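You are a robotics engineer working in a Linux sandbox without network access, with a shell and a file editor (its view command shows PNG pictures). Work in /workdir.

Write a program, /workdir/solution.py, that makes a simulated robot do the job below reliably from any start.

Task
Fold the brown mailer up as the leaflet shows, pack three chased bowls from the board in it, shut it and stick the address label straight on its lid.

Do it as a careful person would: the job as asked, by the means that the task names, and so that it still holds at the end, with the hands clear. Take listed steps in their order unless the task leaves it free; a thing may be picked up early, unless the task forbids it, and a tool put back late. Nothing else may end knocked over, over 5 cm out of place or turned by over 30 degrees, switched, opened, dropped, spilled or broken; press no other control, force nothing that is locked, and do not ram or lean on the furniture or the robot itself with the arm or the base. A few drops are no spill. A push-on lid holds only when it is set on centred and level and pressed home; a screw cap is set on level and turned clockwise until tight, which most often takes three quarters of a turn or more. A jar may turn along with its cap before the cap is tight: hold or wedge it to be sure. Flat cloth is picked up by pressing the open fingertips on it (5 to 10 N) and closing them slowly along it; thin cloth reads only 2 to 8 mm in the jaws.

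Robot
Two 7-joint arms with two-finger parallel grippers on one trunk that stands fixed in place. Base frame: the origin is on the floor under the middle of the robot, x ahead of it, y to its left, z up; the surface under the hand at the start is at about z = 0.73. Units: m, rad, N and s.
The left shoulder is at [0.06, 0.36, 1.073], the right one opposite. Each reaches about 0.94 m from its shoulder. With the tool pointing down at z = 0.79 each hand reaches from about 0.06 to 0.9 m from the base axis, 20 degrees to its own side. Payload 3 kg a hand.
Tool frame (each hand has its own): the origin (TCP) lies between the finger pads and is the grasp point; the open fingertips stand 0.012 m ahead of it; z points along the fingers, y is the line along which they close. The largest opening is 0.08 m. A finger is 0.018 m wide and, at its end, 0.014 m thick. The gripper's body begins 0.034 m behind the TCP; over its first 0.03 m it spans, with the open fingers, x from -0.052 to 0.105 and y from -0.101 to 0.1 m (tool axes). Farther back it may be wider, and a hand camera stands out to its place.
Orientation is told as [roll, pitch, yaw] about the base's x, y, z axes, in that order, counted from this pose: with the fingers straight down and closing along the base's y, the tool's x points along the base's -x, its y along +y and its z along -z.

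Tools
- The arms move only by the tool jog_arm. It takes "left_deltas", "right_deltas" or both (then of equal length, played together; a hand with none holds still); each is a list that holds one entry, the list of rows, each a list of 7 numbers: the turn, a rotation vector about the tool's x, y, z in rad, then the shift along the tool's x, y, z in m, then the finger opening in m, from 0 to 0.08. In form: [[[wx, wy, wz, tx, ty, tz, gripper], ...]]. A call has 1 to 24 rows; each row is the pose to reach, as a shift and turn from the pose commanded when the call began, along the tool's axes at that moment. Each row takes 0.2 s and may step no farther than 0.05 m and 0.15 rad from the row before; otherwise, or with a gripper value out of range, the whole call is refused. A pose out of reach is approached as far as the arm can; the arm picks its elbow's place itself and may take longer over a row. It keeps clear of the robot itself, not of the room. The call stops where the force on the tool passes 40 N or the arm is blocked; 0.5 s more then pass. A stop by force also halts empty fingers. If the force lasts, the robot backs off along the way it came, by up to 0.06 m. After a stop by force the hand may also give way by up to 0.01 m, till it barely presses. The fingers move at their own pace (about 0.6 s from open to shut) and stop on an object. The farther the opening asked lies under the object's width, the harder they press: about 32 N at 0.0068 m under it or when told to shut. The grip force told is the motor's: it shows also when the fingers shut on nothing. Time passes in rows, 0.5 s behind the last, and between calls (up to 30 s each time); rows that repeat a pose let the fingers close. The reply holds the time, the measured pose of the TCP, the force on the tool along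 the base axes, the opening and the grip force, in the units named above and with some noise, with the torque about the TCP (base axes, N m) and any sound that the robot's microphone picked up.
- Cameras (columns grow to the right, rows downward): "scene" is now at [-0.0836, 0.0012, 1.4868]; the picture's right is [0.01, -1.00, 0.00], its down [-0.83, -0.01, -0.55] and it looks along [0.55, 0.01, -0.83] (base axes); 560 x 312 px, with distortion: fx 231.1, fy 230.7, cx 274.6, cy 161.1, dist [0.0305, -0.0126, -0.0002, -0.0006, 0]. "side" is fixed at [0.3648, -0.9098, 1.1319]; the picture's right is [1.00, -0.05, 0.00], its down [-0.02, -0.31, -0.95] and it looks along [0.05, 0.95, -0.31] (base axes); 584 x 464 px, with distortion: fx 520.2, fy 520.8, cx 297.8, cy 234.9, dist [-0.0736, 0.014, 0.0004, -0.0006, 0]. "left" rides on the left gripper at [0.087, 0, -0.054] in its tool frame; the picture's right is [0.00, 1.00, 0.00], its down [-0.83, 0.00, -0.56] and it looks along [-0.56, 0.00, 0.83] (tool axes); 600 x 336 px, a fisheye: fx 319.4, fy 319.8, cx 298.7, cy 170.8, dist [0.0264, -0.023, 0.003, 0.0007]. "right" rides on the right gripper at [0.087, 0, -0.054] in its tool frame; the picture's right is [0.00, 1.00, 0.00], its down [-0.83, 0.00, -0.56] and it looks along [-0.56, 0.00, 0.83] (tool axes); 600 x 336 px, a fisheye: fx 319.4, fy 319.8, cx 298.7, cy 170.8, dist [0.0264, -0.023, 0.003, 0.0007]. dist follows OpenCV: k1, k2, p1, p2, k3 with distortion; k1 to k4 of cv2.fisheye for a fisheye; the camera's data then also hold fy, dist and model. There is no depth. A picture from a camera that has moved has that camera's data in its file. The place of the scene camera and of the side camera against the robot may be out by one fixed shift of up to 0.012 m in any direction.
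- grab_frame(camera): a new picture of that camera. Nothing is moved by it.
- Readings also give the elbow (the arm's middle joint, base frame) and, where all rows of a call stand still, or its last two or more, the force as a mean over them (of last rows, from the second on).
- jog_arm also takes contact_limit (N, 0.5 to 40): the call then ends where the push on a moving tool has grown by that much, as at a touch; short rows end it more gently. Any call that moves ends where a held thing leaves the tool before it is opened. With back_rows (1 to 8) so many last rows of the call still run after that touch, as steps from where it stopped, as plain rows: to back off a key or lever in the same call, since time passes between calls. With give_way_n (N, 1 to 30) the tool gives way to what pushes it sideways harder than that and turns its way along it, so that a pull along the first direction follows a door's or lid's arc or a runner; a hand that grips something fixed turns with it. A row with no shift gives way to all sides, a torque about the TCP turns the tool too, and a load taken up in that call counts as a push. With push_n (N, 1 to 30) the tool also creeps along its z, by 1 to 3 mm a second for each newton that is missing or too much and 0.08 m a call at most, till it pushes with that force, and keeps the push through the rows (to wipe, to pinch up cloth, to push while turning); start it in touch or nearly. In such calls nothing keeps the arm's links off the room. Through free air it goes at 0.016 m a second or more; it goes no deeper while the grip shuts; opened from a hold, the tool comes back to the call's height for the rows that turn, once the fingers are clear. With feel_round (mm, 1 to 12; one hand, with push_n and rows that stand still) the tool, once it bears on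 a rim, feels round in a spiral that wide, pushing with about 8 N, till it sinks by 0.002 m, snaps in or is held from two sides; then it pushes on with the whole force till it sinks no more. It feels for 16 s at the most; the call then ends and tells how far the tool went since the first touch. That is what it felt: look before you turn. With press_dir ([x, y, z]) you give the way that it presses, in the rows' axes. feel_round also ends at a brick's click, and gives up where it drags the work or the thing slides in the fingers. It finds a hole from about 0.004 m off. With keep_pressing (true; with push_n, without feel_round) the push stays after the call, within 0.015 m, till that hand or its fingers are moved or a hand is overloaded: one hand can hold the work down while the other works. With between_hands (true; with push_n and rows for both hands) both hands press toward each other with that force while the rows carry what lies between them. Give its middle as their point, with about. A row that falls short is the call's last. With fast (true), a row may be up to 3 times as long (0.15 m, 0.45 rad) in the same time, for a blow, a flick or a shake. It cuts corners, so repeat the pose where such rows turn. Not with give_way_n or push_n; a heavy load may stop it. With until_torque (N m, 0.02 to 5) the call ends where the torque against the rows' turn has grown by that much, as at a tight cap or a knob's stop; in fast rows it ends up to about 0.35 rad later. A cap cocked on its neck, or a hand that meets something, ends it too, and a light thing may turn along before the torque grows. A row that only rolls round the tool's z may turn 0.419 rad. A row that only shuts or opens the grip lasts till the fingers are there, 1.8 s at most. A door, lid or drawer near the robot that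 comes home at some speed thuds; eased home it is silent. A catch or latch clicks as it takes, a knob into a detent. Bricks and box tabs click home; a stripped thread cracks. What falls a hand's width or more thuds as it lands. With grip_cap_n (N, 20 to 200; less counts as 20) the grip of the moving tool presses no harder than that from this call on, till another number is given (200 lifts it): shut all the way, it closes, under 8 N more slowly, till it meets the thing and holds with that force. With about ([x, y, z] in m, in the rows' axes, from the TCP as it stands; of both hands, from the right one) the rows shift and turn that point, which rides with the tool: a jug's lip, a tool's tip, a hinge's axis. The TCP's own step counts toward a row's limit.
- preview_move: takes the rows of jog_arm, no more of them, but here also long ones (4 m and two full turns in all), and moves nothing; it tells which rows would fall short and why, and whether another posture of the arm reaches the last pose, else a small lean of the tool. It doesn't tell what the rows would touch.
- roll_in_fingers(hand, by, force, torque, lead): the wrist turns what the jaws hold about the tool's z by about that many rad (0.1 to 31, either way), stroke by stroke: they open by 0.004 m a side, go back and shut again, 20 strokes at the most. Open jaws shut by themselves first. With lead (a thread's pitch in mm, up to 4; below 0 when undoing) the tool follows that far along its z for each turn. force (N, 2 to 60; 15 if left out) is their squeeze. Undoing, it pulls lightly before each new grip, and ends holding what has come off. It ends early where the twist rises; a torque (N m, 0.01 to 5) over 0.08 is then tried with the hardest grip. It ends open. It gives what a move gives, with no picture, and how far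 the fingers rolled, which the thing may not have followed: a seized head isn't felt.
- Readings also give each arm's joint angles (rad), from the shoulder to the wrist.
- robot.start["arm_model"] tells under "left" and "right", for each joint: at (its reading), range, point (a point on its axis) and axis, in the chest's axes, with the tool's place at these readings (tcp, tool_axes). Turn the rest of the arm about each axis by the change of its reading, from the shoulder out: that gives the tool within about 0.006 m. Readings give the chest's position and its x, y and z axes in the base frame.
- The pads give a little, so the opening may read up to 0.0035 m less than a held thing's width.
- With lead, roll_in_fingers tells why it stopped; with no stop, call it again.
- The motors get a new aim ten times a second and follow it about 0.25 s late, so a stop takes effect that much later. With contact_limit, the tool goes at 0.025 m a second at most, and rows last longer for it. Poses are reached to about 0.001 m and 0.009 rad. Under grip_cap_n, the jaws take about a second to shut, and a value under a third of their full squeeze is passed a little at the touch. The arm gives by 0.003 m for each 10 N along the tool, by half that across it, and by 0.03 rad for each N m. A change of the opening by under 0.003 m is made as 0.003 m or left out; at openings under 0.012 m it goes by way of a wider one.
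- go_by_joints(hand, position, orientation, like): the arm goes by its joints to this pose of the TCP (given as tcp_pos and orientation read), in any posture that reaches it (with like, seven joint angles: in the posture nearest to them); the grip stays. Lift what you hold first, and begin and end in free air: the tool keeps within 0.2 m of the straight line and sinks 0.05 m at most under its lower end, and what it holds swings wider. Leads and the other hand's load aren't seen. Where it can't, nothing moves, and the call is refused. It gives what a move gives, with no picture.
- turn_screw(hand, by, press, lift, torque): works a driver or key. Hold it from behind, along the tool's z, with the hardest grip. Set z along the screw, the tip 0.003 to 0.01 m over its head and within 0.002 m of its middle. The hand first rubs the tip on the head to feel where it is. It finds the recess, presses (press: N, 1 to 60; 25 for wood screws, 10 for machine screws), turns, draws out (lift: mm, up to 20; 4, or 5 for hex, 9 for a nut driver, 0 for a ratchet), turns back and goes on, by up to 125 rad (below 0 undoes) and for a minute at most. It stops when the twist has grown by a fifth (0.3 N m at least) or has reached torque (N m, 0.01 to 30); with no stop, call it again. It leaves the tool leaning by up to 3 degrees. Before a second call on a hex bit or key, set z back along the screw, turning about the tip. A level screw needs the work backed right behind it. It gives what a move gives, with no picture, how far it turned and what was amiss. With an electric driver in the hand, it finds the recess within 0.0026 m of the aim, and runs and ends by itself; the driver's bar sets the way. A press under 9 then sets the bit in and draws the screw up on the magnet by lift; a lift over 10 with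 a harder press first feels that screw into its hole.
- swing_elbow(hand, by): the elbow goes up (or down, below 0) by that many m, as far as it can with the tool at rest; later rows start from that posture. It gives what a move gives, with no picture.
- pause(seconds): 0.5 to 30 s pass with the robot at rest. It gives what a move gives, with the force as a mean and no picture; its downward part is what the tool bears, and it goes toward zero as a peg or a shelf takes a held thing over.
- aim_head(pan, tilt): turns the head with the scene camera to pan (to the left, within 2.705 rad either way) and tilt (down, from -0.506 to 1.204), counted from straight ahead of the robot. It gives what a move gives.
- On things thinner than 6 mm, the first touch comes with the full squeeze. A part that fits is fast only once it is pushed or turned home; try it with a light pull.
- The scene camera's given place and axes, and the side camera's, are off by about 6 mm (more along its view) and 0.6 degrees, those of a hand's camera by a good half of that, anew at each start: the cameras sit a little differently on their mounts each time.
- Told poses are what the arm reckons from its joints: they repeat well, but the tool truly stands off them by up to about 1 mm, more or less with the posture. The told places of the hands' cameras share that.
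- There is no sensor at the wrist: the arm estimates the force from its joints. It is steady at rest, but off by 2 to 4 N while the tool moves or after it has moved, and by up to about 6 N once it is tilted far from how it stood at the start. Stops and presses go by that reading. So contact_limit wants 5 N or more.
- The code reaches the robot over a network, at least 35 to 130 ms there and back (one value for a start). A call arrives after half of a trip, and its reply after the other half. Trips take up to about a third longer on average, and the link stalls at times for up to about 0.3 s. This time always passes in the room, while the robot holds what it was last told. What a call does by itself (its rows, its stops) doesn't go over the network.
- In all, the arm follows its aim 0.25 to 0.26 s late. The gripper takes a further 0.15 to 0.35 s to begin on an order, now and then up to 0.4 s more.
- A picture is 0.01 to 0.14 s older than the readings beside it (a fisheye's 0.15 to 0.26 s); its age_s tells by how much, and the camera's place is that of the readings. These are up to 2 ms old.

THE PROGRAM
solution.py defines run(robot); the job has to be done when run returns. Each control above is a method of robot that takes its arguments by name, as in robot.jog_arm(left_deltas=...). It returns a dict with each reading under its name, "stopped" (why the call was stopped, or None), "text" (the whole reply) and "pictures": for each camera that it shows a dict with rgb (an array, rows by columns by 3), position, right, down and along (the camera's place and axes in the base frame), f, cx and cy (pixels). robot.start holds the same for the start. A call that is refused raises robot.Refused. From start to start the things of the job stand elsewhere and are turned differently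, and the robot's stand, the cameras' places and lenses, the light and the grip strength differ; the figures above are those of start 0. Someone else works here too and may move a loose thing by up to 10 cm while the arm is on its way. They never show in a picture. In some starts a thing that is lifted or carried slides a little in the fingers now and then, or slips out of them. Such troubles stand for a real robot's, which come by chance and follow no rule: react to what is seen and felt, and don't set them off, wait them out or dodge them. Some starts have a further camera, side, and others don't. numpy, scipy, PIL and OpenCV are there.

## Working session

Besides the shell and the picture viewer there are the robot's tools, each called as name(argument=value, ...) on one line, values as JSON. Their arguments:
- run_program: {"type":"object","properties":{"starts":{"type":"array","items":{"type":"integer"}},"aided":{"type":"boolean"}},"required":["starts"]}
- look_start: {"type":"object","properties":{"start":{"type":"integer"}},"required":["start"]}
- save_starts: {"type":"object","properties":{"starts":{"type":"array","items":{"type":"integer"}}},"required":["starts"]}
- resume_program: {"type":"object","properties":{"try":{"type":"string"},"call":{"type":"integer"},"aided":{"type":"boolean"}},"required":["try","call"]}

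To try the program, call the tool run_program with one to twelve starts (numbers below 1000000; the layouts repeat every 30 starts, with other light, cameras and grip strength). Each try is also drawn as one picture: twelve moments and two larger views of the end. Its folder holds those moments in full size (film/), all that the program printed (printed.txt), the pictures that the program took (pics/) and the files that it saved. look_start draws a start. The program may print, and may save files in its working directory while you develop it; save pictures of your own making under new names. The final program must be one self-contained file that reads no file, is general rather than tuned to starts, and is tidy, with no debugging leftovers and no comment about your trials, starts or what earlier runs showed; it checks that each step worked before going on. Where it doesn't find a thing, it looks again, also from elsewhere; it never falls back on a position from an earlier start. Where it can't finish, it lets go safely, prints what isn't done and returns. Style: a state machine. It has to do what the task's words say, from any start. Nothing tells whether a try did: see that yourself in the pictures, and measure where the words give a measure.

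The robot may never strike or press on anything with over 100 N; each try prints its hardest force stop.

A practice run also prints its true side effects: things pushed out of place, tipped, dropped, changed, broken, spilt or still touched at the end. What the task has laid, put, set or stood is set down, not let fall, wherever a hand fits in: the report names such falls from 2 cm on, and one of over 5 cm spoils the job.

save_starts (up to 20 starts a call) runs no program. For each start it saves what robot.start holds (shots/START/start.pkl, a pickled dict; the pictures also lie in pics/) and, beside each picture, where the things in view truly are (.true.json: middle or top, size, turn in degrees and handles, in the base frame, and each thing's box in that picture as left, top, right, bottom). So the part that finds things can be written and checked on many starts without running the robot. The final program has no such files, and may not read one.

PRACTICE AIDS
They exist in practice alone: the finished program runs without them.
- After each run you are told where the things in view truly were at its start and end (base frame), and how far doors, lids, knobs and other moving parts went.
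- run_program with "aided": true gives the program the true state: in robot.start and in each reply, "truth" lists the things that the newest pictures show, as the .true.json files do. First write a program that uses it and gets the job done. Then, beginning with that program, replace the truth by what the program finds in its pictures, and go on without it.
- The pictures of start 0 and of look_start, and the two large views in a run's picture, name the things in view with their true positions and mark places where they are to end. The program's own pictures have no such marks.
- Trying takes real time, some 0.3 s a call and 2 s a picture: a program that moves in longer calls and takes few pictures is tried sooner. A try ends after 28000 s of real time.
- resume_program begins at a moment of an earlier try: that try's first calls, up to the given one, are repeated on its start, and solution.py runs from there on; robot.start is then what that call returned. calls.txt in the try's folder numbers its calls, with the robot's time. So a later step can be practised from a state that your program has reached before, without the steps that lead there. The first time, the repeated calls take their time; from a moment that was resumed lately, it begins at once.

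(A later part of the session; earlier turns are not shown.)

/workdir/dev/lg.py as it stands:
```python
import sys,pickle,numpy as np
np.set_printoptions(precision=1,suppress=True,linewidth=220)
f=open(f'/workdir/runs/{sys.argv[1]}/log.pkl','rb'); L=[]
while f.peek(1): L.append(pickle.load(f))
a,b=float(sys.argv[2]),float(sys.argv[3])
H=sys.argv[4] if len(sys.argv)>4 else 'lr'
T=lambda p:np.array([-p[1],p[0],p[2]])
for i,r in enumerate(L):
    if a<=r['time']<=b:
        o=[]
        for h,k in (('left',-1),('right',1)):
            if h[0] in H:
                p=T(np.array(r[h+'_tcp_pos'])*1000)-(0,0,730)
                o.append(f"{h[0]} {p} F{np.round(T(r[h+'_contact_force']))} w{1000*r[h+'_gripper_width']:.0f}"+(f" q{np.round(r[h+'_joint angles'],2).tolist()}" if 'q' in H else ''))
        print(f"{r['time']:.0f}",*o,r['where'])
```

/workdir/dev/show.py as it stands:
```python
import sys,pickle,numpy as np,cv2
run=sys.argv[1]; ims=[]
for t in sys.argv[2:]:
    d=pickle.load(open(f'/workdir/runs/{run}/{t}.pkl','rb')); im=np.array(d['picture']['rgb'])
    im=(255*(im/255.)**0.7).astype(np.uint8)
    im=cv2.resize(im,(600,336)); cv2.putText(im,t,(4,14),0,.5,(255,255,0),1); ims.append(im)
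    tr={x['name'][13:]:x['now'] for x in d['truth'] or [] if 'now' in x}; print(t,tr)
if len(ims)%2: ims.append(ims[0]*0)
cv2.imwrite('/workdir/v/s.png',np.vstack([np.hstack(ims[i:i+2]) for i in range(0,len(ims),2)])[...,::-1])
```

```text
truly, at the start (base frame, m): brown mailer middle [0.574, 0.076, 0.731], turned -109.0 degrees; chased bowl middle [0.779, 0.332, 0.751], turned -101.0 degrees; brown mailer inside top [0.578, 0.075, 0.733], turned -109.0 degrees; chased bowl middle [0.685, 0.351, 0.751], turned -101.0 degrees; chased bowl middle [0.592, 0.369, 0.751], turned -101.0 degrees; address label middle [0.555, -0.358, 0.805], turned -60.0 degrees; brown mailer left front ear middle [0.535, 0.223, 0.731], turned to -0.0 degrees (shut 90.0, open 0.0); brown mailer left inner wall middle [0.635, 0.255, 0.731], turned to 0.0 degrees (shut 90.0, open 0.0); brown mailer left wall top middle [0.626, 0.228, 0.731], turned to 0.0 degrees (shut 90.0, open 0.0); brown mailer left outer wall middle [0.616, 0.199, 0.731], turned to -0.0 degrees (shut 90.0, open 0.0); board middle [0.685, 0.351, 0.735], turned -101.0 degrees; brown mailer front wall middle [0.494, 0.104, 0.731], turned to 0.0 degrees (shut 90.0, open 0.0); brown mailer right front ear middle [0.454, -0.015, 0.731], turned to -0.0 degrees (shut 90.0, open 0.0); brown mailer left back ear middle [0.695, 0.168, 0.731], turned to 0.0 degrees (shut 90.0, open 0.0); brown mailer right wall top middle [0.522, -0.075, 0.731], turned to 0.0 degrees (shut 90.0, open 0.0); brown mailer right inner wall middle [0.513, -0.103, 0.731], turned to 0.0 degrees (shut 90.0, open 0.0)
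truly, at the end (base frame, m): brown mailer middle [0.536, -0.002, 0.731], turned -88.0 degrees; chased bowl middle [0.563, -0.047, 0.744], turned -89.0 degrees; brown mailer inside top [0.54, -0.002, 0.733], turned -88.0 degrees; chased bowl middle [0.56, 0.047, 0.744], turned -115.0 degrees; chased bowl middle [0.529, -0.002, 0.744], turned -100.0 degrees; address label middle [0.54, -0.025, 0.784], turned -88.0 degrees; brown mailer left wall top middle [0.532, 0.098, 0.785], turned to 81.3 degrees (shut 90.0, open 0.0); brown mailer right wall top middle [0.54, -0.102, 0.785], turned to 88.6 degrees (shut 90.0, open 0.0); brown mailer left front ear middle [0.499, 0.097, 0.757], turned to 89.5 degrees (shut 90.0, open 0.0); brown mailer right front ear middle [0.507, -0.103, 0.757], turned to 89.5 degrees (shut 90.0, open 0.0); brown mailer left lid wing middle [0.532, 0.09, 0.763], turned to 89.0 degrees (shut 90.0, open 0.0); brown mailer left outer wall middle [0.532, 0.102, 0.758], turned to 89.5 degrees (shut 90.0, open 0.0); brown mailer left inner wall middle [0.532, 0.094, 0.759], turned to 97.9 degrees (shut 90.0, open 0.0); brown mailer right lid wing middle [0.54, -0.094, 0.763], turned to 89.0 degrees (shut 90.0, open 0.0); brown mailer right outer wall middle [0.54, -0.105, 0.758], turned to 89.5 degrees (shut 90.0, open 0.0); brown mailer right inner wall middle [0.54, -0.098, 0.759], turned to 90.6 degrees (shut 90.0, open 0.0)
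truly, parts that move: brown mailer left front ear turns from 90 (shut) to 0 (open) degrees: -0 at the start, -60 to 145.2 on the way, 89.5 at the end; brown mailer left inner wall turns from 90 (shut) to 0 (open) degrees: 0 at the start, 0 to 110.9 on the way, 97.9 at the end; brown mailer left wall top turns from 90 (shut) to 0 (open) degrees: 0 at the start, -0.1 to 99.1 on the way, 81.3 at the end; brown mailer left outer wall turns from 90 (shut) to 0 (open) degrees: -0 at the start, -0 to 90.5 on the way, 89.5 at the end; brown mailer front wall turns from 90 (shut) to 0 (open) degrees: 0 at the start, -0.3 to 156.9 on the way, 89.4 at the end; brown mailer right front ear turns from 90 (shut) to 0 (open) degrees: -0 at the start, -60 to 145.9 on the way, 89.5 at the end; brown mailer left back ear turns from 90 (shut) to 0 (open) degrees: 0 at the start, -30.5 to 133.4 on the way, 89.5 at the end; brown mailer right wall top turns from 90 (shut) to 0 (open) degrees: 0 at the start, 0 to 99.3 on the way, 88.6 at the end

start 54: the program ran to its end; ended at 1012 s after 564 calls; force stops 0; side effects: none; picture: runs/107_start54/film.png
truly, at the start (base frame, m): brown mailer middle [0.501, -0.052, 0.731], turned -74.0 degrees; chased bowl middle [0.473, 0.353, 0.751], turned -107.0 degrees; brown mailer inside top [0.505, -0.051, 0.733], turned -74.0 degrees; chased bowl middle [0.564, 0.325, 0.751], turned -107.0 degrees; chased bowl middle [0.654, 0.296, 0.751], turned -107.0 degrees; address label middle [0.522, -0.368, 0.805], turned -72.0 degrees; brown mailer left inner wall middle [0.448, 0.129, 0.731], turned to 0.0 degrees (shut 90.0, open 0.0); brown mailer left wall top middle [0.456, 0.101, 0.731], turned to 0.0 degrees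 (shut 90.0, open 0.0); board middle [0.564, 0.325, 0.735], turned -107.0 degrees; brown mailer left back ear middle [0.546, 0.092, 0.731], turned to 0.0 degrees (shut 90.0, open 0.0); brown mailer left outer wall middle [0.464, 0.073, 0.731], turned to -0.0 degrees (shut 90.0, open 0.0); brown mailer left lid wing middle [0.634, 0.103, 0.731], turned to 0.0 degrees (shut 90.0, open 0.0); brown mailer left front ear middle [0.385, 0.045, 0.731], turned to -0.0 degrees (shut 90.0, open 0.0); label feeder middle [0.563, -0.355, 0.767], turned -72.0 degrees; brown mailer right back ear middle [0.617, -0.149, 0.731], turned to 0.0 degrees (shut 90.0, open 0.0); brown mailer right inner wall middle [0.554, -0.234, 0.731], turned to 0.0 degrees (shut 90.0, open 0.0)
truly, at the end (base frame, m): brown mailer middle [0.509, 0.0, 0.731], turned -90.0 degrees; chased bowl middle [0.533, -0.049, 0.744], turned -95.0 degrees; brown mailer inside top [0.513, 0.0, 0.733], turned -90.0 degrees; chased bowl middle [0.535, 0.048, 0.744], turned -119.0 degrees; chased bowl middle [0.5, 0.001, 0.744], turned -107.0 degrees; address label middle [0.506, -0.024, 0.784], turned -90.0 degrees; brown mailer left wall top middle [0.509, 0.1, 0.785], turned to 83.6 degrees (shut 90.0, open 0.0); brown mailer right wall top middle [0.509, -0.1, 0.785], turned to 89.2 degrees (shut 90.0, open 0.0); brown mailer left front ear middle [0.476, 0.1, 0.757], turned to 89.5 degrees (shut 90.0, open 0.0); brown mailer right front ear middle [0.475, -0.1, 0.757], turned to 89.5 degrees (shut 90.0, open 0.0); brown mailer left lid wing middle [0.509, 0.092, 0.763], turned to 88.8 degrees (shut 90.0, open 0.0); brown mailer right lid wing middle [0.509, -0.092, 0.763], turned to 91.1 degrees (shut 90.0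, open 0.0); brown mailer left outer wall middle [0.509, 0.104, 0.758], turned to 89.5 degrees (shut 90.0, open 0.0); brown mailer left inner wall middle [0.509, 0.096, 0.759], turned to 95.6 degrees (shut 90.0, open 0.0); brown mailer right outer wall middle [0.509, -0.103, 0.758], turned to 89.5 degrees (shut 90.0, open 0.0); brown mailer right inner wall middle [0.509, -0.096, 0.759], turned to 90.0 degrees (shut 90.0, open 0.0)
truly, parts that move: brown mailer left inner wall turns from 90 (shut) to 0 (open) degrees: 0 at the start, 0 to 111.5 on the way, 95.6 at the end; brown mailer left wall top turns from 90 (shut) to 0 (open) degrees: 0 at the start, -0.1 to 98.9 on the way, 83.6 at the end; brown mailer left back ear turns from 90 (shut) to 0 (open) degrees: 0 at the start, -34.9 to 133.5 on the way, 89.5 at the end; brown mailer left outer wall turns from 90 (shut) to 0 (open) degrees: -0 at the start, -0 to 90.5 on the way, 89.5 at the end; brown mailer left lid wing turns from 90 (shut) to 0 (open) degrees: 0 at the start, 0 to 152.3 on the way, 88.8 at the end; brown mailer left front ear turns from 90 (shut) to 0 (open) degrees: -0 at the start, -58.9 to 146.7 on the way, 89.5 at the end; brown mailer right back ear turns from 90 (shut) to 0 (open) degrees: 0 at the start, -34.9 to 137.2 on the way, 89.5 at the end; brown mailer right inner wall turns from 90 (shut) to 0 (open) degrees: 0 at the start, 0 to 107.4 on the way, 90 at the end

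start 55: the program ran to its end; ended at 585 s after 329 calls; force stops 0; side effects: none; picture: runs/107_start55/film.png
truly, at the start (base frame, m): brown mailer middle [0.497, 0.009, 0.731], turned -113.0 degrees; chased bowl middle [0.642, 0.38, 0.751], turned -65.0 degrees; brown mailer inside top [0.501, 0.008, 0.733], turned -113.0 degrees; chased bowl middle [0.47, 0.301, 0.751], turned -65.0 degrees; chased bowl middle [0.556, 0.34, 0.751], turned -65.0 degrees; address label middle [0.44, -0.308, 0.805], turned -113.0 degrees; board middle [0.556, 0.34, 0.735], turned -65.0 degrees; brown mailer right front ear middle [0.371, -0.075, 0.731], turned to -0.0 degrees (shut 90.0, open 0.0); brown mailer right outer wall middle [0.447, -0.111, 0.731], turned to -0.0 degrees (shut 90.0, open 0.0); brown mailer right wall top middle [0.435, -0.138, 0.731], turned to 0.0 degrees (shut 90.0, open 0.0); brown mailer left front ear middle [0.467, 0.158, 0.731], turned to -0.0 degrees (shut 90.0, open 0.0); brown mailer front wall middle [0.418, 0.042, 0.731], turned to 0.0 degrees (shut 90.0, open 0.0); brown mailer right inner wall middle [0.424, -0.165, 0.731], turned to 0.0 degrees (shut 90.0, open 0.0); brown mailer left inner wall middle [0.57, 0.184, 0.731], turned to 0.0 degrees (shut 90.0, open 0.0); brown mailer left wall top middle [0.558, 0.157, 0.731], turned to 0.0 degrees (shut 90.0, open 0.0); brown mailer right back ear middle [0.526, -0.139, 0.731], turned to 0.0 degrees (shut 90.0, open 0.0)
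truly, at the end (base frame, m): brown mailer middle [0.502, -0.021, 0.731], turned -88.0 degrees; chased bowl middle [0.642, 0.38, 0.751], turned -65.0 degrees; brown mailer inside top [0.506, -0.021, 0.733], turned -88.0 degrees; chased bowl middle [0.469, 0.301, 0.751], turned -65.0 degrees; chased bowl middle [0.556, 0.341, 0.751], turned -65.0 degrees; address label middle [0.44, -0.308, 0.805], turned -113.0 degrees; brown mailer left lid wing middle [0.553, 0.092, 0.841], turned to 0.4 degrees (shut 90.0, open 0.0); brown mailer right lid wing middle [0.559, -0.131, 0.841], turned to 0.6 degrees (shut 90.0, open 0.0); brown mailer tuck flap middle [0.537, -0.02, 0.917], turned to 0.8 degrees (shut 90.0, open 0.0); brown mailer left inner wall middle [0.499, 0.093, 0.785], turned to 63.0 degrees (shut 90.0, open 0.0); brown mailer right front ear middle [0.436, -0.146, 0.757], turned to -25.7 degrees (shut 90.0, open 0.0); brown mailer left wall top middle [0.498, 0.118, 0.774], turned to 53.0 degrees (shut 90.0, open 0.0); brown mailer left front ear middle [0.467, 0.079, 0.756], turned to 88.2 degrees (shut 90.0, open 0.0); brown mailer left outer wall middle [0.498, 0.101, 0.751], turned to 46.9 degrees (shut 90.0, open 0.0); brown mailer left back ear middle [0.537, 0.086, 0.761], turned to 77.2 degrees (shut 90.0, open 0.0); brown mailer lid middle [0.556, -0.019, 0.839], turned to 24.1 degrees (shut 90.0, open 0.0)
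truly, parts that move: brown mailer right front ear turns from 90 (shut) to 0 (open) degrees: -0 at the start, -61.8 to -0 on the way, -25.7 at the end; brown mailer right outer wall turns from 90 (shut) to 0 (open) degrees: -0 at the start, -0 to 0.5 on the way, 0.2 at the end; brown mailer right wall top turns from 90 (shut) to 0 (open) degrees: 0 at the start, 0 to 1 on the way, 0.9 at the end; brown mailer left front ear turns from 90 (shut) to 0 (open) degrees: -0 at the start, -61.8 to 144.6 on the way, 88.2 at the end; brown mailer front wall turns from 90 (shut) to 0 (open) degrees: 0 at the start, 0 to 157.5 on the way, 92.3 at the end; brown mailer right inner wall turns from 90 (shut) to 0 (open) degrees: 0 at the start, 0 to 1.1 on the way, 1 at the end; brown mailer left inner wall turns from 90 (shut) to 0 (open) degrees: 0 at the start, 0 to 110.6 on the way, 63 at the end; brown mailer left wall top turns from 90 (shut) to 0 (open) degrees: 0 at the start, -0.1 to 98.9 on the way, 53 at the end

start 56: the program ran to its end; ended at 1024 s after 547 calls; force stops 1, the hardest at 40 N; side effects: none; picture: runs/107_start56/film.png
truly, at the start (base frame, m): brown mailer middle [0.58, 0.018, 0.731], turned -114.0 degrees; chased bowl middle [0.492, 0.443, 0.751], turned -93.0 degrees; brown mailer inside top [0.583, 0.016, 0.733], turned -114.0 degrees; chased bowl middle [0.681, 0.433, 0.751], turned -93.0 degrees; chased bowl middle [0.587, 0.438, 0.751], turned -93.0 degrees; address label middle [0.535, -0.337, 0.805], turned -84.0 degrees; board middle [0.587, 0.438, 0.735], turned -93.0 degrees; brown mailer right lid wing middle [0.692, -0.153, 0.731], turned to 0.0 degrees (shut 90.0, open 0.0); brown mailer right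 back ear middle [0.607, -0.131, 0.731], turned to 0.0 degrees (shut 90.0, open 0.0); label feeder middle [0.578, -0.333, 0.767], turned -84.0 degrees; brown mailer left front ear middle [0.553, 0.167, 0.731], turned to -0.0 degrees (shut 90.0, open 0.0); brown mailer lid middle [0.735, -0.05, 0.731], turned to -0.0 degrees (shut 90.0, open 0.0); brown mailer back wall middle [0.658, -0.017, 0.731], turned to -0.0 degrees (shut 90.0, open 0.0); brown mailer tuck flap middle [0.809, -0.082, 0.731], turned to -0.0 degrees (shut 90.0, open 0.0); brown mailer right outer wall middle [0.528, -0.102, 0.731], turned to -0.0 degrees (shut 90.0, open 0.0); brown mailer right wall top middle [0.516, -0.129, 0.731], turned to 0.0 degrees (shut 90.0, open 0.0)
truly, at the end (base frame, m): brown mailer middle [0.51, -0.001, 0.731], turned -89.0 degrees; chased bowl middle [0.537, -0.046, 0.744], turned -82.0 degrees; brown mailer inside top [0.514, -0.001, 0.733], turned -89.0 degrees; chased bowl middle [0.537, 0.042, 0.744], turned -104.0 degrees; chased bowl middle [0.502, -0.001, 0.744], turned -93.0 degrees; address label middle [0.509, -0.025, 0.784], turned -89.0 degrees; brown mailer left wall top middle [0.509, 0.099, 0.785], turned to 83.9 degrees (shut 90.0, open 0.0); brown mailer right wall top middle [0.512, -0.101, 0.785], turned to 90.3 degrees (shut 90.0, open 0.0); brown mailer left front ear middle [0.476, 0.098, 0.757], turned to 89.5 degrees (shut 90.0, open 0.0); brown mailer right front ear middle [0.479, -0.102, 0.757], turned to 89.5 degrees (shut 90.0, open 0.0); brown mailer left lid wing middle [0.509, 0.091, 0.763], turned to 88.8 degrees (shut 90.0, open 0.0); brown mailer right lid wing middle [0.512, -0.094, 0.763], turned to 88.8 degrees (shut 90.0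, open 0.0); brown mailer left outer wall middle [0.509, 0.102, 0.758], turned to 89.5 degrees (shut 90.0, open 0.0); brown mailer left inner wall middle [0.509, 0.095, 0.759], turned to 95.3 degrees (shut 90.0, open 0.0); brown mailer right outer wall middle [0.512, -0.105, 0.758], turned to 89.5 degrees (shut 90.0, open 0.0); brown mailer right inner wall middle [0.512, -0.098, 0.758], turned to 89.0 degrees (shut 90.0, open 0.0)
truly, parts that move: brown mailer right lid wing turns from 90 (shut) to 0 (open) degrees: 0 at the start, 0 to 152.7 on the way, 88.8 at the end; brown mailer right back ear turns from 90 (shut) to 0 (open) degrees: 0 at the start, -31.2 to 135.9 on the way, 89.5 at the end; brown mailer left front ear turns from 90 (shut) to 0 (open) degrees: -0 at the start, -53.5 to 144.1 on the way, 89.5 at the end; brown mailer lid turns from 90 (shut) to 0 (open) degrees: -0 at the start, -1.8 to 91.5 on the way, 91.5 at the end; brown mailer back wall turns from 90 (shut) to 0 (open) degrees: -0 at the start, -0 to 149.1 on the way, 90.8 at the end; brown mailer tuck flap turns from 90 (shut) to 0 (open) degrees: -0 at the start, -0.5 to 125.8 on the way, 88 at the end; brown mailer right outer wall turns from 90 (shut) to 0 (open) degrees: -0 at the start, -0 to 90.5 on the way, 89.5 at the end; brown mailer right wall top turns from 90 (shut) to 0 (open) degrees: 0 at the start, 0 to 99.4 on the way, 90.3 at the end
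```

```bash
cd /workdir; for r in 58 59 60 50 64 66 61 78 53 54 55 56; do echo "== $r"; dev/o 107_start$r 170 | grep -v "held thing left" | grep "Trouble\|attempt [23]\|Not done\|OVER\|click\|reach"; done
```

```text
== 58
   !! heard: click, click t=434 press_tabs_home:12<fold_side:10
   !! heard: click, click t=575 press_tabs_home:11<fold_side:10
== 59
   !! heard: click, click t=438 press_tabs_home:12<fold_side:10
   !! heard: click, click t=597 press_tabs_home:12<fold_side:10
== 60
   !! heard: click, click t=447 press_tabs_home:12<fold_side:10
   !! heard: click, click t=592 press_tabs_home:12<fold_side:10
== 50
   !! heard: click, click t=454 press_tabs_home:11<fold_side:10
   !! heard: click, click t=596 press_tabs_home:12<fold_side:10
== 64
   !! heard: click, click t=422 roll_side:31<fold_side:9
   !! heard: click, click t=568 press_tabs_home:11<fold_side:10
== 66
Trouble: the mailer is not to be seen
raise the left side, attempt 2
Trouble: the mailer is not to be seen
raise the left side, attempt 3
Trouble: the mailer is not to be seen
   !! heard: click, click t=497 press_tabs_home:12<fold_side:10
   !! heard: click, click t=643 press_tabs_home:12<fold_side:10
Trouble: the side wall is not in the fingers
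fold the right wing, attempt 2
Trouble: the front wall is not in the fingers
fold the right wing, attempt 3
Trouble: the front wall is not in the fingers
Not done: fold the right wing; bend the lid forward; shut the lid; stick the label on
== 61
   !! heard: click, click t=412 press_tabs_home:12<fold_side:10
   !! heard: click, click t=553 press_tabs_home:12<fold_side:10
== 78
   !! stopped in row 19 (left hand): OVER t=54 slide:9<bring_to_edge:10
   !! stopped in row 4 (left hand): OVER t=56 slide:9<bring_to_edge:10
   !! heard: click, click t=448 press_tabs_home:12<fold_side:10
   !! heard: click, click t=591 press_tabs_home:12<fold_side:10
Trouble: what was held has slipped out of the fingers
pack the bowls, attempt 2
== 53
   !! heard: click, click t=419 press_tabs_home:12<fold_side:10
   !! heard: click, click t=562 press_tabs_home:11<fold_side:10
== 54
   !! heard: click, click t=442 press_tabs_home:12<fold_side:10
   !! heard: click, click t=588 press_tabs_home:12<fold_side:10
== 55
roll the left side in, attempt 2
Trouble: the tuck flap is not in the fingers
roll the left side in, attempt 3
Trouble: the tuck flap is not in the fingers
Not done: roll the left side in; fold the right ears in; raise the right side; roll the right side in; pack the bowls; fold the tuck flap; fold the left wing; fold the ri
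== 56
   !! stopped in row 15 (left hand): OVER t=205 lift_back:9
   !! heard: click, click t=430 press_tabs_home:12<fold_side:10
   !! heard: click, click t=575 roll_side:29<fold_side:9
```

```bash
cd /workdir && dev/o 107_start66 200 | sed -n '/pack the bowls/,$p'; echo; dev/o 107_start55 200 | sed -n '/crease the back/,$p'
```

```text
pack the bowls, attempt 1
   <41> loose -392,519(e4) -389,613(e5) -389,707(e6)
   <42> loose -390,613(e5) -393,519(e4) -389,707(e6)
   <44 t700> M=2,499,1 d=2,1,0 e=1,-2,1 q0.9
   packed 40,24
   <45> loose -391,614(e4) -388,707(e6)
   <46> loose -388,708(e6) -391,614(e4)
   <48 t734> M=2,500,0 d=-1,1,-0 e=2,-2,0 q0.8
   packed -43,23 44,27
   <49> loose -388,708(e5)
   <50> loose -389,709(e4)
   <52 t764> M=2,500,0 d=0,0,-0 e=2,-2,0 q0.8
   packed 41,26 -43,23 2,-9
   <54 t772> M=0,503,-0 d=-2,3,-1 e=0,1,-0 q0.9
fold the tuck flap, attempt 1
   <56 t819> M=-1,503,-0 d=-1,-0,-0 e=0,1,-0 q0.9 T=64(-1)
fold the left wing, attempt 1
   <58 t858> M=-2,505,-1 d=-1,2,-1 e=-1,1,0 q0.9 T=64(-1) LW=88(94)
fold the right wing, attempt 1
Trouble: the side wall is not in the fingers
   <60 t882> M=-1,529,-10 d=-0,24,-9 e=-1,1,-0 q0.9 L=0(16) T=64(-1) RW=15(0)
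fold the right wing, attempt 2
Trouble: the front wall is not in the fingers
   <62 t898> M=16,554,-18 d=12,28,-8 e=-0,0,0 q1.0 L=0(13) T=64(-1) RW=15(0)
fold the right wing, attempt 3
Trouble: the front wall is not in the fingers
   <64 t915> M=37,594,-30 d=8,44,-12 e=-1,1,0 q1.0 L=0(18) T=64(-1) RW=15(0)
Not done: fold the right wing; bend the lid forward; shut the lid; stick the label on

crease the back wall, attempt 1
   <21 t270> M=15,468,2 d=0,-2,-1 e=-1,0,0 q1.2 F=89 B=86
fold the left ears in, attempt 1
   <22 t288> M=20,499,0 d=0,-1,0 e=-1,1,0 q1.2 RBE=0(-14)
   <23 t330> M=21,500,0 d=0,1,-0 e=-0,1,0 q1.3 F=90(89) B=81(80) LFE=83(83) LBE=76 RBE=0(-14)
raise the left side, attempt 1
   <24 t361> M=22,498,1 d=1,-1,1 e=1,0,-0 q1.1 F=90(89) B=77(78) LO=44 RBE=0(-10)
roll the left side in, attempt 1
   <25 t371> M=21,499,1 d=-0,0,0 e=0,1,0 q1.0 B=77(78) RBE=0(-10)
   <26 t383> M=22,498,1 d=0,-1,0 e=1,1,0 q1.1 LBE=76(86) LO=41 RBE=0(-10)
   !! stopped in row 5 (left hand): the held thing left the tool; the commanded pose is now the measured one t=425 press_tabs_home:12<fold_side:10
   !! stopped in row 7 (left hand): the held thing left the tool; the commanded pose is now the measured one t=448 press_tabs_home:12<fold_side:10
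   !! stopped in row 8 (left hand): the held thing left the tool; the commanded pose is now the measured one t=466 press_tabs_home:12<fold_side:10
   <28 t490> M=21,498,1 d=-1,0,-0 e=-0,-0,0 q1.2 F=93 B=91 LO=89(90) LT=54(70) LI=54(109)
roll the left side in, attempt 2
   <29 t506> M=-18,499,-0 d=-38,-1,-0 e=-38,0,-0 q0.6 RBE=0(-10)
   <30 t515> M=-19,499,0 d=-1,-0,1 e=-38,-0,0 q0.6 B=97(85) RBE=0(-10)
Trouble: the tuck flap is not in the fingers
   <32 t529> M=36,514,-10 d=55,15,-10 e=-0,0,0 q0.9 F=94(92) B=88 L=0(25) LO=46 LI=54(63) RFE=-32(-26)
roll the left side in, attempt 3
   <34 t549> M=13,499,1 d=-8,-1,1 e=-0,0,-0 q1.0 L=0(25) LBE=90(78) LI=54(63) RFE=-32(-26)
   <35 t563> M=20,500,0 d=-1,-0,0 e=-0,1,0 q1.0 B=88(80) L=0(25) RFE=-32(-26) RBE=0(-14)
   <36 t572> M=21,502,2 d=1,2,2 e=-0,-0,-0 q1.0 B=82(80) L=0(24) RFE=-32(-26) RBE=0(-14)
Trouble: the tuck flap is not in the fingers
   <38 t585> M=21,502,2 d=0,0,0 e=-0,0,-0 q1.0 F=94 B=82 L=0(24) LBE=90(77) LO=46(47) LI=54(63) RFE=-32(-26)
Not done: roll the left side in; fold the right ears in; raise the right side; roll the right side in; pack the bowls; fold the tuck flap; fold the left wing; fold the right wing; bend the lid forward
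```

```bash
cd /workdir && dev/o 107_start66 200 | sed -n '1,/pack the bowls/p' | grep -v "held thing"; python3 dev/lg.py 107_start66 772 822 l | cut -c1-150; python3 dev/show.py 107_start66 p53_right p54_left p55_right p56_left p24_left p25_left
```

```text
find the things, attempt 1
   stock M=[ 14.7 537.8] y11 edge 416 mailer e-0,-0,1 board e-0,-3,0  label e-0,2,1 [0.3 1.4 2.6] [ 0.7 -0.4 -0.7]
   <9 t36> M=14,538,11 d=-0,-0,0 e=-1,-0,1 q1.5
lift the front wall, attempt 1
   <11 t58> M=-2,503,-0 d=-2,0,-0 e=-0,-1,-0 q1.4
   <12 t97> M=6,509,2 d=8,5,2 e=-0,-0,0 q1.3 F=80(80) LFE=0(0) RFE=0(0)
crease the front wall, attempt 1
   <13 t102> M=3,495,-2 d=3,-5,-2 e=-0,-1,-0 q1.1
   <15 t138> M=2,500,-1 d=-1,5,1 e=-0,0,1 q1.3 F=91(92) LFE=-26(-27) RFE=-26(-27)
start the back crease, attempt 1
   <17 t184> M=1,501,-0 d=1,1,-0 e=-0,1,-0 q1.3 F=89(89) B=22
lift the back wall, attempt 1
   <19 t224> M=-1,505,3 d=-2,4,3 e=-0,-0,1 q1.2 B=48
crease the back wall, attempt 1
   <21 t267> M=0,502,1 d=1,-3,-1 e=0,-0,0 q1.2 F=89 B=87
fold the left ears in, attempt 1
   <22 t283> M=0,500,0 d=0,0,0 e=0,0,0 q1.0 RBE=0(-13)
   <23 t325> M=-0,500,-0 d=-0,-0,-0 e=-0,0,-0 q1.1 F=90(89) B=81(81) LFE=82(83) LBE=77 RBE=0(-13)
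raise the left side, attempt 1
Trouble: the mailer is not to be seen
raise the left side, attempt 2
   <25 t370> M=-4,499,-3 d=-4,-1,-3 e=-4,-0,-3 q0.5 RBE=0(-9)
Trouble: the mailer is not to be seen
raise the left side, attempt 3
Trouble: the mailer is not to be seen
   <29 t428> M=7,502,0 d=7,2,0 e=0,0,0 q1.1 F=89 B=77 LO=46(46)
roll the left side in, attempt 1
   <30 t445> M=-0,500,0 d=-0,-0,0 e=1,-0,0 q0.9 RBE=0(-9)
   <31 t454> M=-1,500,0 d=-1,-0,0 e=-0,1,0 q0.9 B=77(77) RBE=0(-9)
   <32 t466> M=2,499,1 d=3,-0,1 e=2,1,-0 q0.9 LBE=77(87) LO=43 RBE=0(-9)
   !! heard: click, click t=497 press_tabs_home:12<fold_side:10
   <34 t518> M=2,495,-0 d=-0,-4,-1 e=-0,0,-0 q1.2 F=92 B=89 LO=89(90)
fold the right ears in, attempt 1
   <35 t533> M=-45,501,0 d=-0,1,0 e=-1,1,0 q1.0
   <36 t574> M=-45,502,0 d=-0,1,-0 e=-1,1,0 q1.1 RFE=81(82) RBE=78
raise the right side, attempt 1
   <37 t604> M=-45,502,-0 d=-0,0,-0 e=-0,1,-0 q0.9 RO=46
roll the right side in, attempt 1
   <38 t607> M=-45,501,0 d=0,-1,0 e=0,0,0 q1.0 RO=46
   !! heard: click, click t=643 press_tabs_home:12<fold_side:10
   <40 t665> M=-0,499,0 d=-0,-1,0 e=-0,-0,0 q1.1 RO=89(90)
pack the bowls, attempt 1
772 l [-158.1  390.5  246.3] F[-1.  0.  1.] w80 look:4<succeeds:2
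776 l [-158.2  390.3  246.5] F[-1.  0.  0.] w80 hold_wall:2<fold_tuck:4
777 l [-158.1  390.2  246.6] F[-1.  0.  0.] w80 hold_wall:3<fold_tuck:4
778 l [-158.   390.3  246.5] F[-1.  0.  0.] w80 hold_wall:4<fold_tuck:4
780 l [-158.   390.1  246.6] F[-1.  0.  0.] w80 bear_down:1<hold_wall:5
781 l [-39.7 562.  259.3] F[-1. -0.  1.] w80 fold_tuck:6<succeeds:2
783 l [-39.6 562.6 199.1] F[-0.  1.  1.] w40 fold_tuck:7<succeeds:2
784 l [-39.5 562.4 199.2] F[-0.  0.  1.] w3 fold_tuck:8<succeeds:2
788 l [-39.6 534.2 183.7] F[-2.  1.  4.] w3 fold_tuck:9<succeeds:2
792 l [-39.6 534.3 183.6] F[-1.  1.  4.] w3 fold_tuck:10<succeeds:2
793 l [-39.2 546.7 195.1] F[1. 0. 1.] w3 fold_tuck:11<succeeds:2
794 l [-39.5 546.6 194.7] F[ 1.  2. -1.] w30 fold_tuck:13<succeeds:2
795 l [-39.7 522.9 232.9] F[-0.  4. -2.] w30 fold_tuck:14<succeeds:2
797 l [-39.4 581.6 220.3] F[1. 0. 2.] w30 fold_tuck:16<succeeds:2
801 l [-39.8 551.  180.6] F[-8. -0. 36.] w30 fold_tuck:17<succeeds:2
807 l [-39.5 550.8 179.6] F[-7.  0. 34.] w30 fold_tuck:18<succeeds:2
808 l [-41.  538.3 169.8] F[-6. 14. 15.] w77 fold_tuck:19<succeeds:2
810 l [-40.  530.4 242.2] F[-0.  0. -1.] w80 fold_tuck:21<succeeds:2
812 l [-160.1  392.9  247. ] F[-0.  0.  0.] w80 rest:2<fold_tuck:22
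813 l [-159.6  393.4  246.8] F[-0.  0.  0.] w80 let_go:1<fold_tuck:23
814 l [-159.6  393.4  246.8] F[-0.  0.  0.] w80 let_go:2<fold_tuck:23
815 l [-159.6  393.3  246.7] F[-0.  0. -0.] w80 let_go:4<fold_tuck:23
817 l [-159.5  393.2  246.7] F[-0.  0. -0.] w80 rest:2<look:3
818 l [-159.6  393.2  246.8] F[-0.  0. -0.] w80 rest:2<look:3
819 l [-159.6  393.2  246.7] F[-1.  0. -0.] w80 look:4<succeeds:2
p53_right {'right lid wing': 0.3, 'left lid wing': -5.8, 'left wall top': 88.9, 'right wall top': 88.9, 'tuck flap': -0.1, 'left front ear': 89.5, 'right front ear': 89.5, 'left outer wall': 89.5, 'right outer wall': 89.5, 'left inner wall': 90.4}
p54_left {'right lid wing': 0.3, 'left lid wing': -5.8, 'left wall top': 88.9, 'right wall top': 88.9, 'tuck flap': -0.1, 'left front ear': 89.5, 'right front ear': 89.5, 'left outer wall': 89.5, 'right outer wall': 89.5, 'left inner wall': 90.4}
p55_right {'right lid wing': 0.3, 'left lid wing': -5.8, 'tuck flap': -0.8, 'right wall top': 89.2, 'left wall top': 88.8, 'right front ear': 89.5, 'left front ear': 89.5, 'right outer wall': 89.5, 'left outer wall': 89.5, 'right inner wall': 90.0}
p56_left {'right lid wing': 0.3, 'left lid wing': -5.8, 'tuck flap': -0.8, 'right wall top': 89.2, 'left wall top': 88.8, 'right front ear': 89.5, 'left front ear': 89.5, 'right outer wall': 89.5, 'left outer wall': 89.5, 'right inner wall': 90.0}
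p24_left {'right front ear': -26.5, 'front wall': 89.2, 'right outer wall': 0.1, 'right wall top': -0.0, 'right inner wall': -0.0, 'right back ear': -9.1, 'back wall': 78.0, 'right lid wing': 0.9, 'lid': 0.9, 'left front ear': 85.4}
p25_left {'right front ear': -26.5, 'front wall': 89.3, 'right outer wall': 0.1, 'right wall top': -0.0, 'right inner wall': -0.0, 'right back ear': -9.2, 'back wall': 78.0, 'right lid wing': 0.9, 'lid': 0.8, 'left front ear': 85.5}
```

View /workdir/v/s.png

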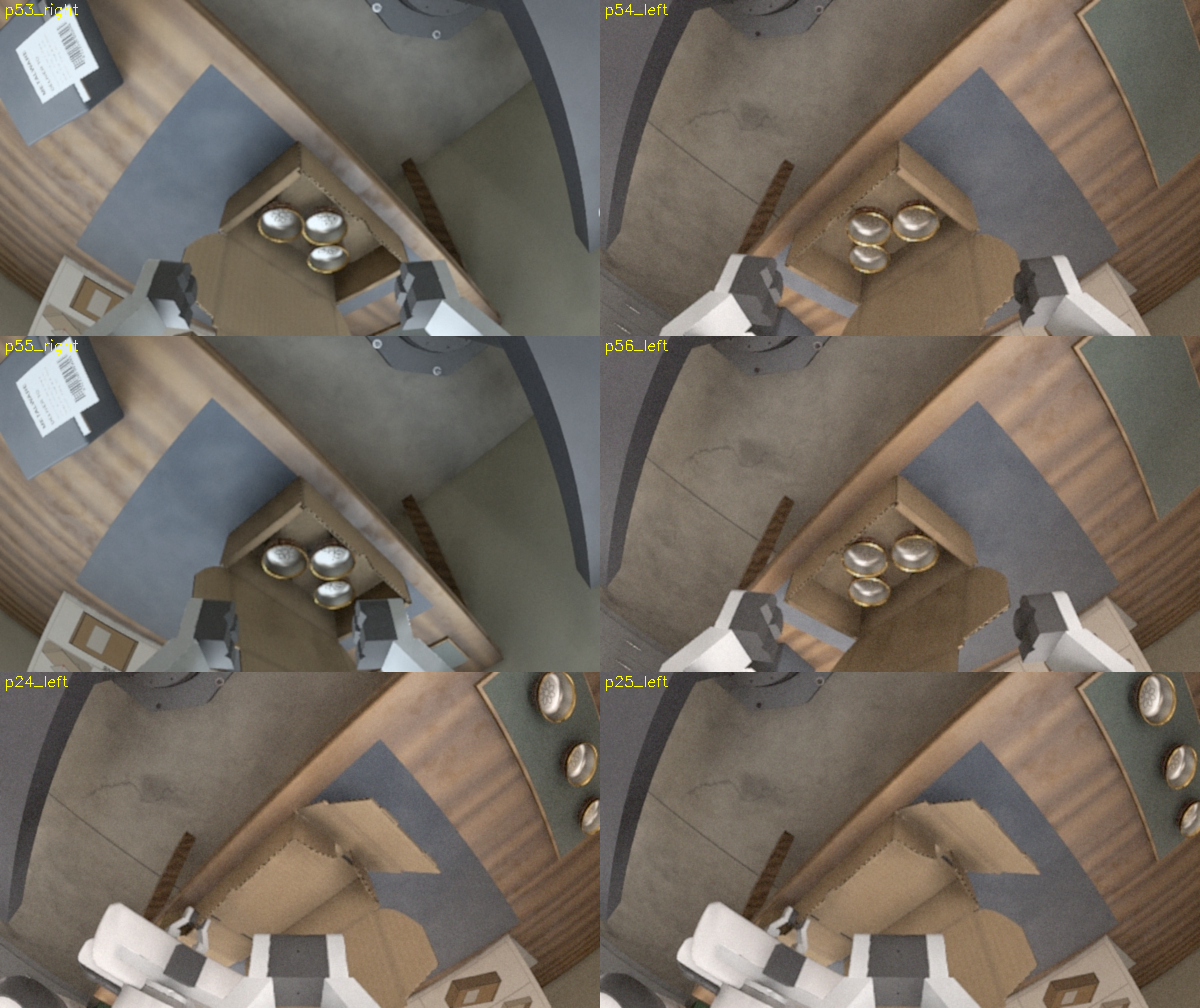

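```bash
cd /workdir && for r in 53 61; do t=$(python3 dev/lg.py 107_start$r 600 900 l | grep -m1 "fold_tuck:7" | cut -d' ' -f1); echo == $r $t; python3 dev/lg.py 107_start$r $((t-1)) $((t+28)) l | cut -c1-90; done; python3 dev/lg.py 107_start66 776 812 r | cut -c1-90; ls runs/107_start66/pics | tail -5;  ls runs/107_start66/film; for r in runs/10[47]_*; do grep -h -A1 "fold the tuck" $r/out.txt | grep -o " T=[^ ]*" | tr '\n' ' '; done
```

```text
== 53 702
702 l [-37.9 590.4 198.8] F[ 1.  2. -1.] w40 fold_tuck:7<succeeds:2
704 l [-38.1 590.3 198.9] F[ 2.  2. -1.] w3 fold_tuck:8<succeeds:2
708 l [-38.4 564.  183.3] F[ 0.  0. -1.] w3 fold_tuck:9<succeeds:2
711 l [-38.2 564.4 183.3] F[ 0. -0. -1.] w3 fold_tuck:10<succeeds:2
713 l [-38.1 576.3 194.7] F[ 2.  2. -1.] w3 fold_tuck:11<succeeds:2
714 l [-38.3 576.2 194.8] F[-1.  1. -2.] w30 fold_tuck:13<succeeds:2
715 l [-38.7 551.7 232.3] F[ 1.  2. -2.] w30 fold_tuck:14<succeeds:2
717 l [-38.6 610.1 221.1] F[-0.  0. -2.] w30 fold_tuck:16<succeeds:2
721 l [-37.  577.4 165.7] F[1. 0. 5.] w30 fold_tuck:17<succeeds:2
726 l [-37.  577.4 165.4] F[1. 0. 4.] w30 fold_tuck:18<succeeds:2
728 l [-38.  561.7 162.5] F[-1.  2. -1.] w80 fold_tuck:19<succeeds:2
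730 l [-38.3 559.4 242.2] F[ 2.  2. -1.] w80 fold_tuck:21<succeeds:2
== 61 693
693 l [-40.9 562.  198.9] F[-1.  2.  3.] w40 fold_tuck:7<succeeds:2
694 l [-41.3 562.  198.9] F[-2.  2.  3.] w3 fold_tuck:8<succeeds:2
698 l [-40.5 535.  183.6] F[-3.  2.  2.] w3 fold_tuck:9<succeeds:2
701 l [-40.6 535.5 183.5] F[-2.  2.  3.] w3 fold_tuck:10<succeeds:2
703 l [-40.5 546.5 194.7] F[-1.  1.  0.] w3 fold_tuck:11<succeeds:2
704 l [-40.7 546.6 194.8] F[-1.  1.  1.] w30 fold_tuck:13<succeeds:2
705 l [-39.8 523.2 233.1] F[ 0.  2. -0.] w30 fold_tuck:14<succeeds:2
707 l [-40.9 580.3 219.9] F[ 1.  2. -2.] w30 fold_tuck:16<succeeds:2
711 l [-40.4 549.3 166.1] F[-1.  0.  7.] w30 fold_tuck:17<succeeds:2
716 l [-40.3 549.4 165.9] F[-1.  1.  7.] w30 fold_tuck:18<succeeds:2
718 l [-40.4 533.4 162.7] F[ 0.  2. -1.] w80 fold_tuck:19<succeeds:2
720 l [-40.  531.1 243.1] F[ 0.  1. -0.] w80 fold_tuck:21<succeeds:2
777 r [ 99.3 461.3  43. ] F[ 1. -0.  2.] w40 hold_wall:3<fold_tuck:4
778 r [ 99.4 461.2  43. ] F[1. 0. 2.] w10 hold_wall:4<fold_tuck:4
780 r [ 99.2 461.3  43. ] F[ 2. -2. 12.] w10 bear_down:1<hold_wall:5
781 r [ 99.1 461.3  42.9] F[ 2. -3. 12.] w10 fold_tuck:6<succeeds:2
783 r [ 99.  461.3  42.9] F[ 2. -3. 13.] w10 fold_tuck:7<succeeds:2
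784 r [ 99.  461.3  42.9] F[ 2. -3. 12.] w10 fold_tuck:8<succeeds:2
788 r [ 99.1 462.1  43.1] F[ 0.  1. 10.] w10 fold_tuck:9<succeeds:2
792 r [ 99.1 462.1  43.1] F[ 0.  0. 11.] w10 fold_tuck:10<succeeds:2
793 r [ 99.1 462.1  43. ] F[ 1.  0. 11.] w10 fold_tuck:11<succeeds:2
794 r [ 99.1 462.1  43. ] F[ 1.  0. 11.] w10 fold_tuck:13<succeeds:2
795 r [ 99.1 462.   43. ] F[ 1.  1. 10.] w10 fold_tuck:14<succeeds:2
797 r [ 99.2 462.   43. ] F[-0. -1. 11.] w10 fold_tuck:16<succeeds:2
801 r [ 99.2 461.9  42.8] F[ 2. -0.  8.] w10 fold_tuck:17<succeeds:2
807 r [ 99.3 461.8  42.7] F[ 2. -1.  8.] w10 fold_tuck:18<succeeds:2
808 r [100.2 458.9  42.4] F[  9. -10.   4.] w10 fold_tuck:19<succeeds:2
810 r [ 99.4 461.   41.6] F[ 4. -1.  6.] w10 fold_tuck:21<succeeds:2
812 r [ 99.3 461.1  41.6] F[ 5. -1.  7.] w10 rest:2<fold_tuck:22
554_left.png
563_right.json
563_right.png
564_left.json
564_left.png
00_0s.png
01_48s.png
02_85s.png
03_107s.png
04_153s.png
05_219s.png
06_306s.png
07_426s.png
08_588s.png
09_690s.png
10_810s.png
11_915s.png
 T=73(74)  T=78(76)  T=74(74)  T=75(75)  T=74(74)  T=74(73)  T=74(74)  T=77(75)  T=76(74)  T=71(72)  T=75(74)  T=76(75)  T=76(73)  T=75(74)  T=74(73)  T=73(72)  T=74(73)  T=76(75)  T=64(-1)  T=75(74) Exception ignored on flushing sys.stdout:
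BrokenPipeError: [Errno 32] Broken pipe
Exception ignored on flushing sys.stdout:
BrokenPipeError: [Errno 32] Broken pipe
```

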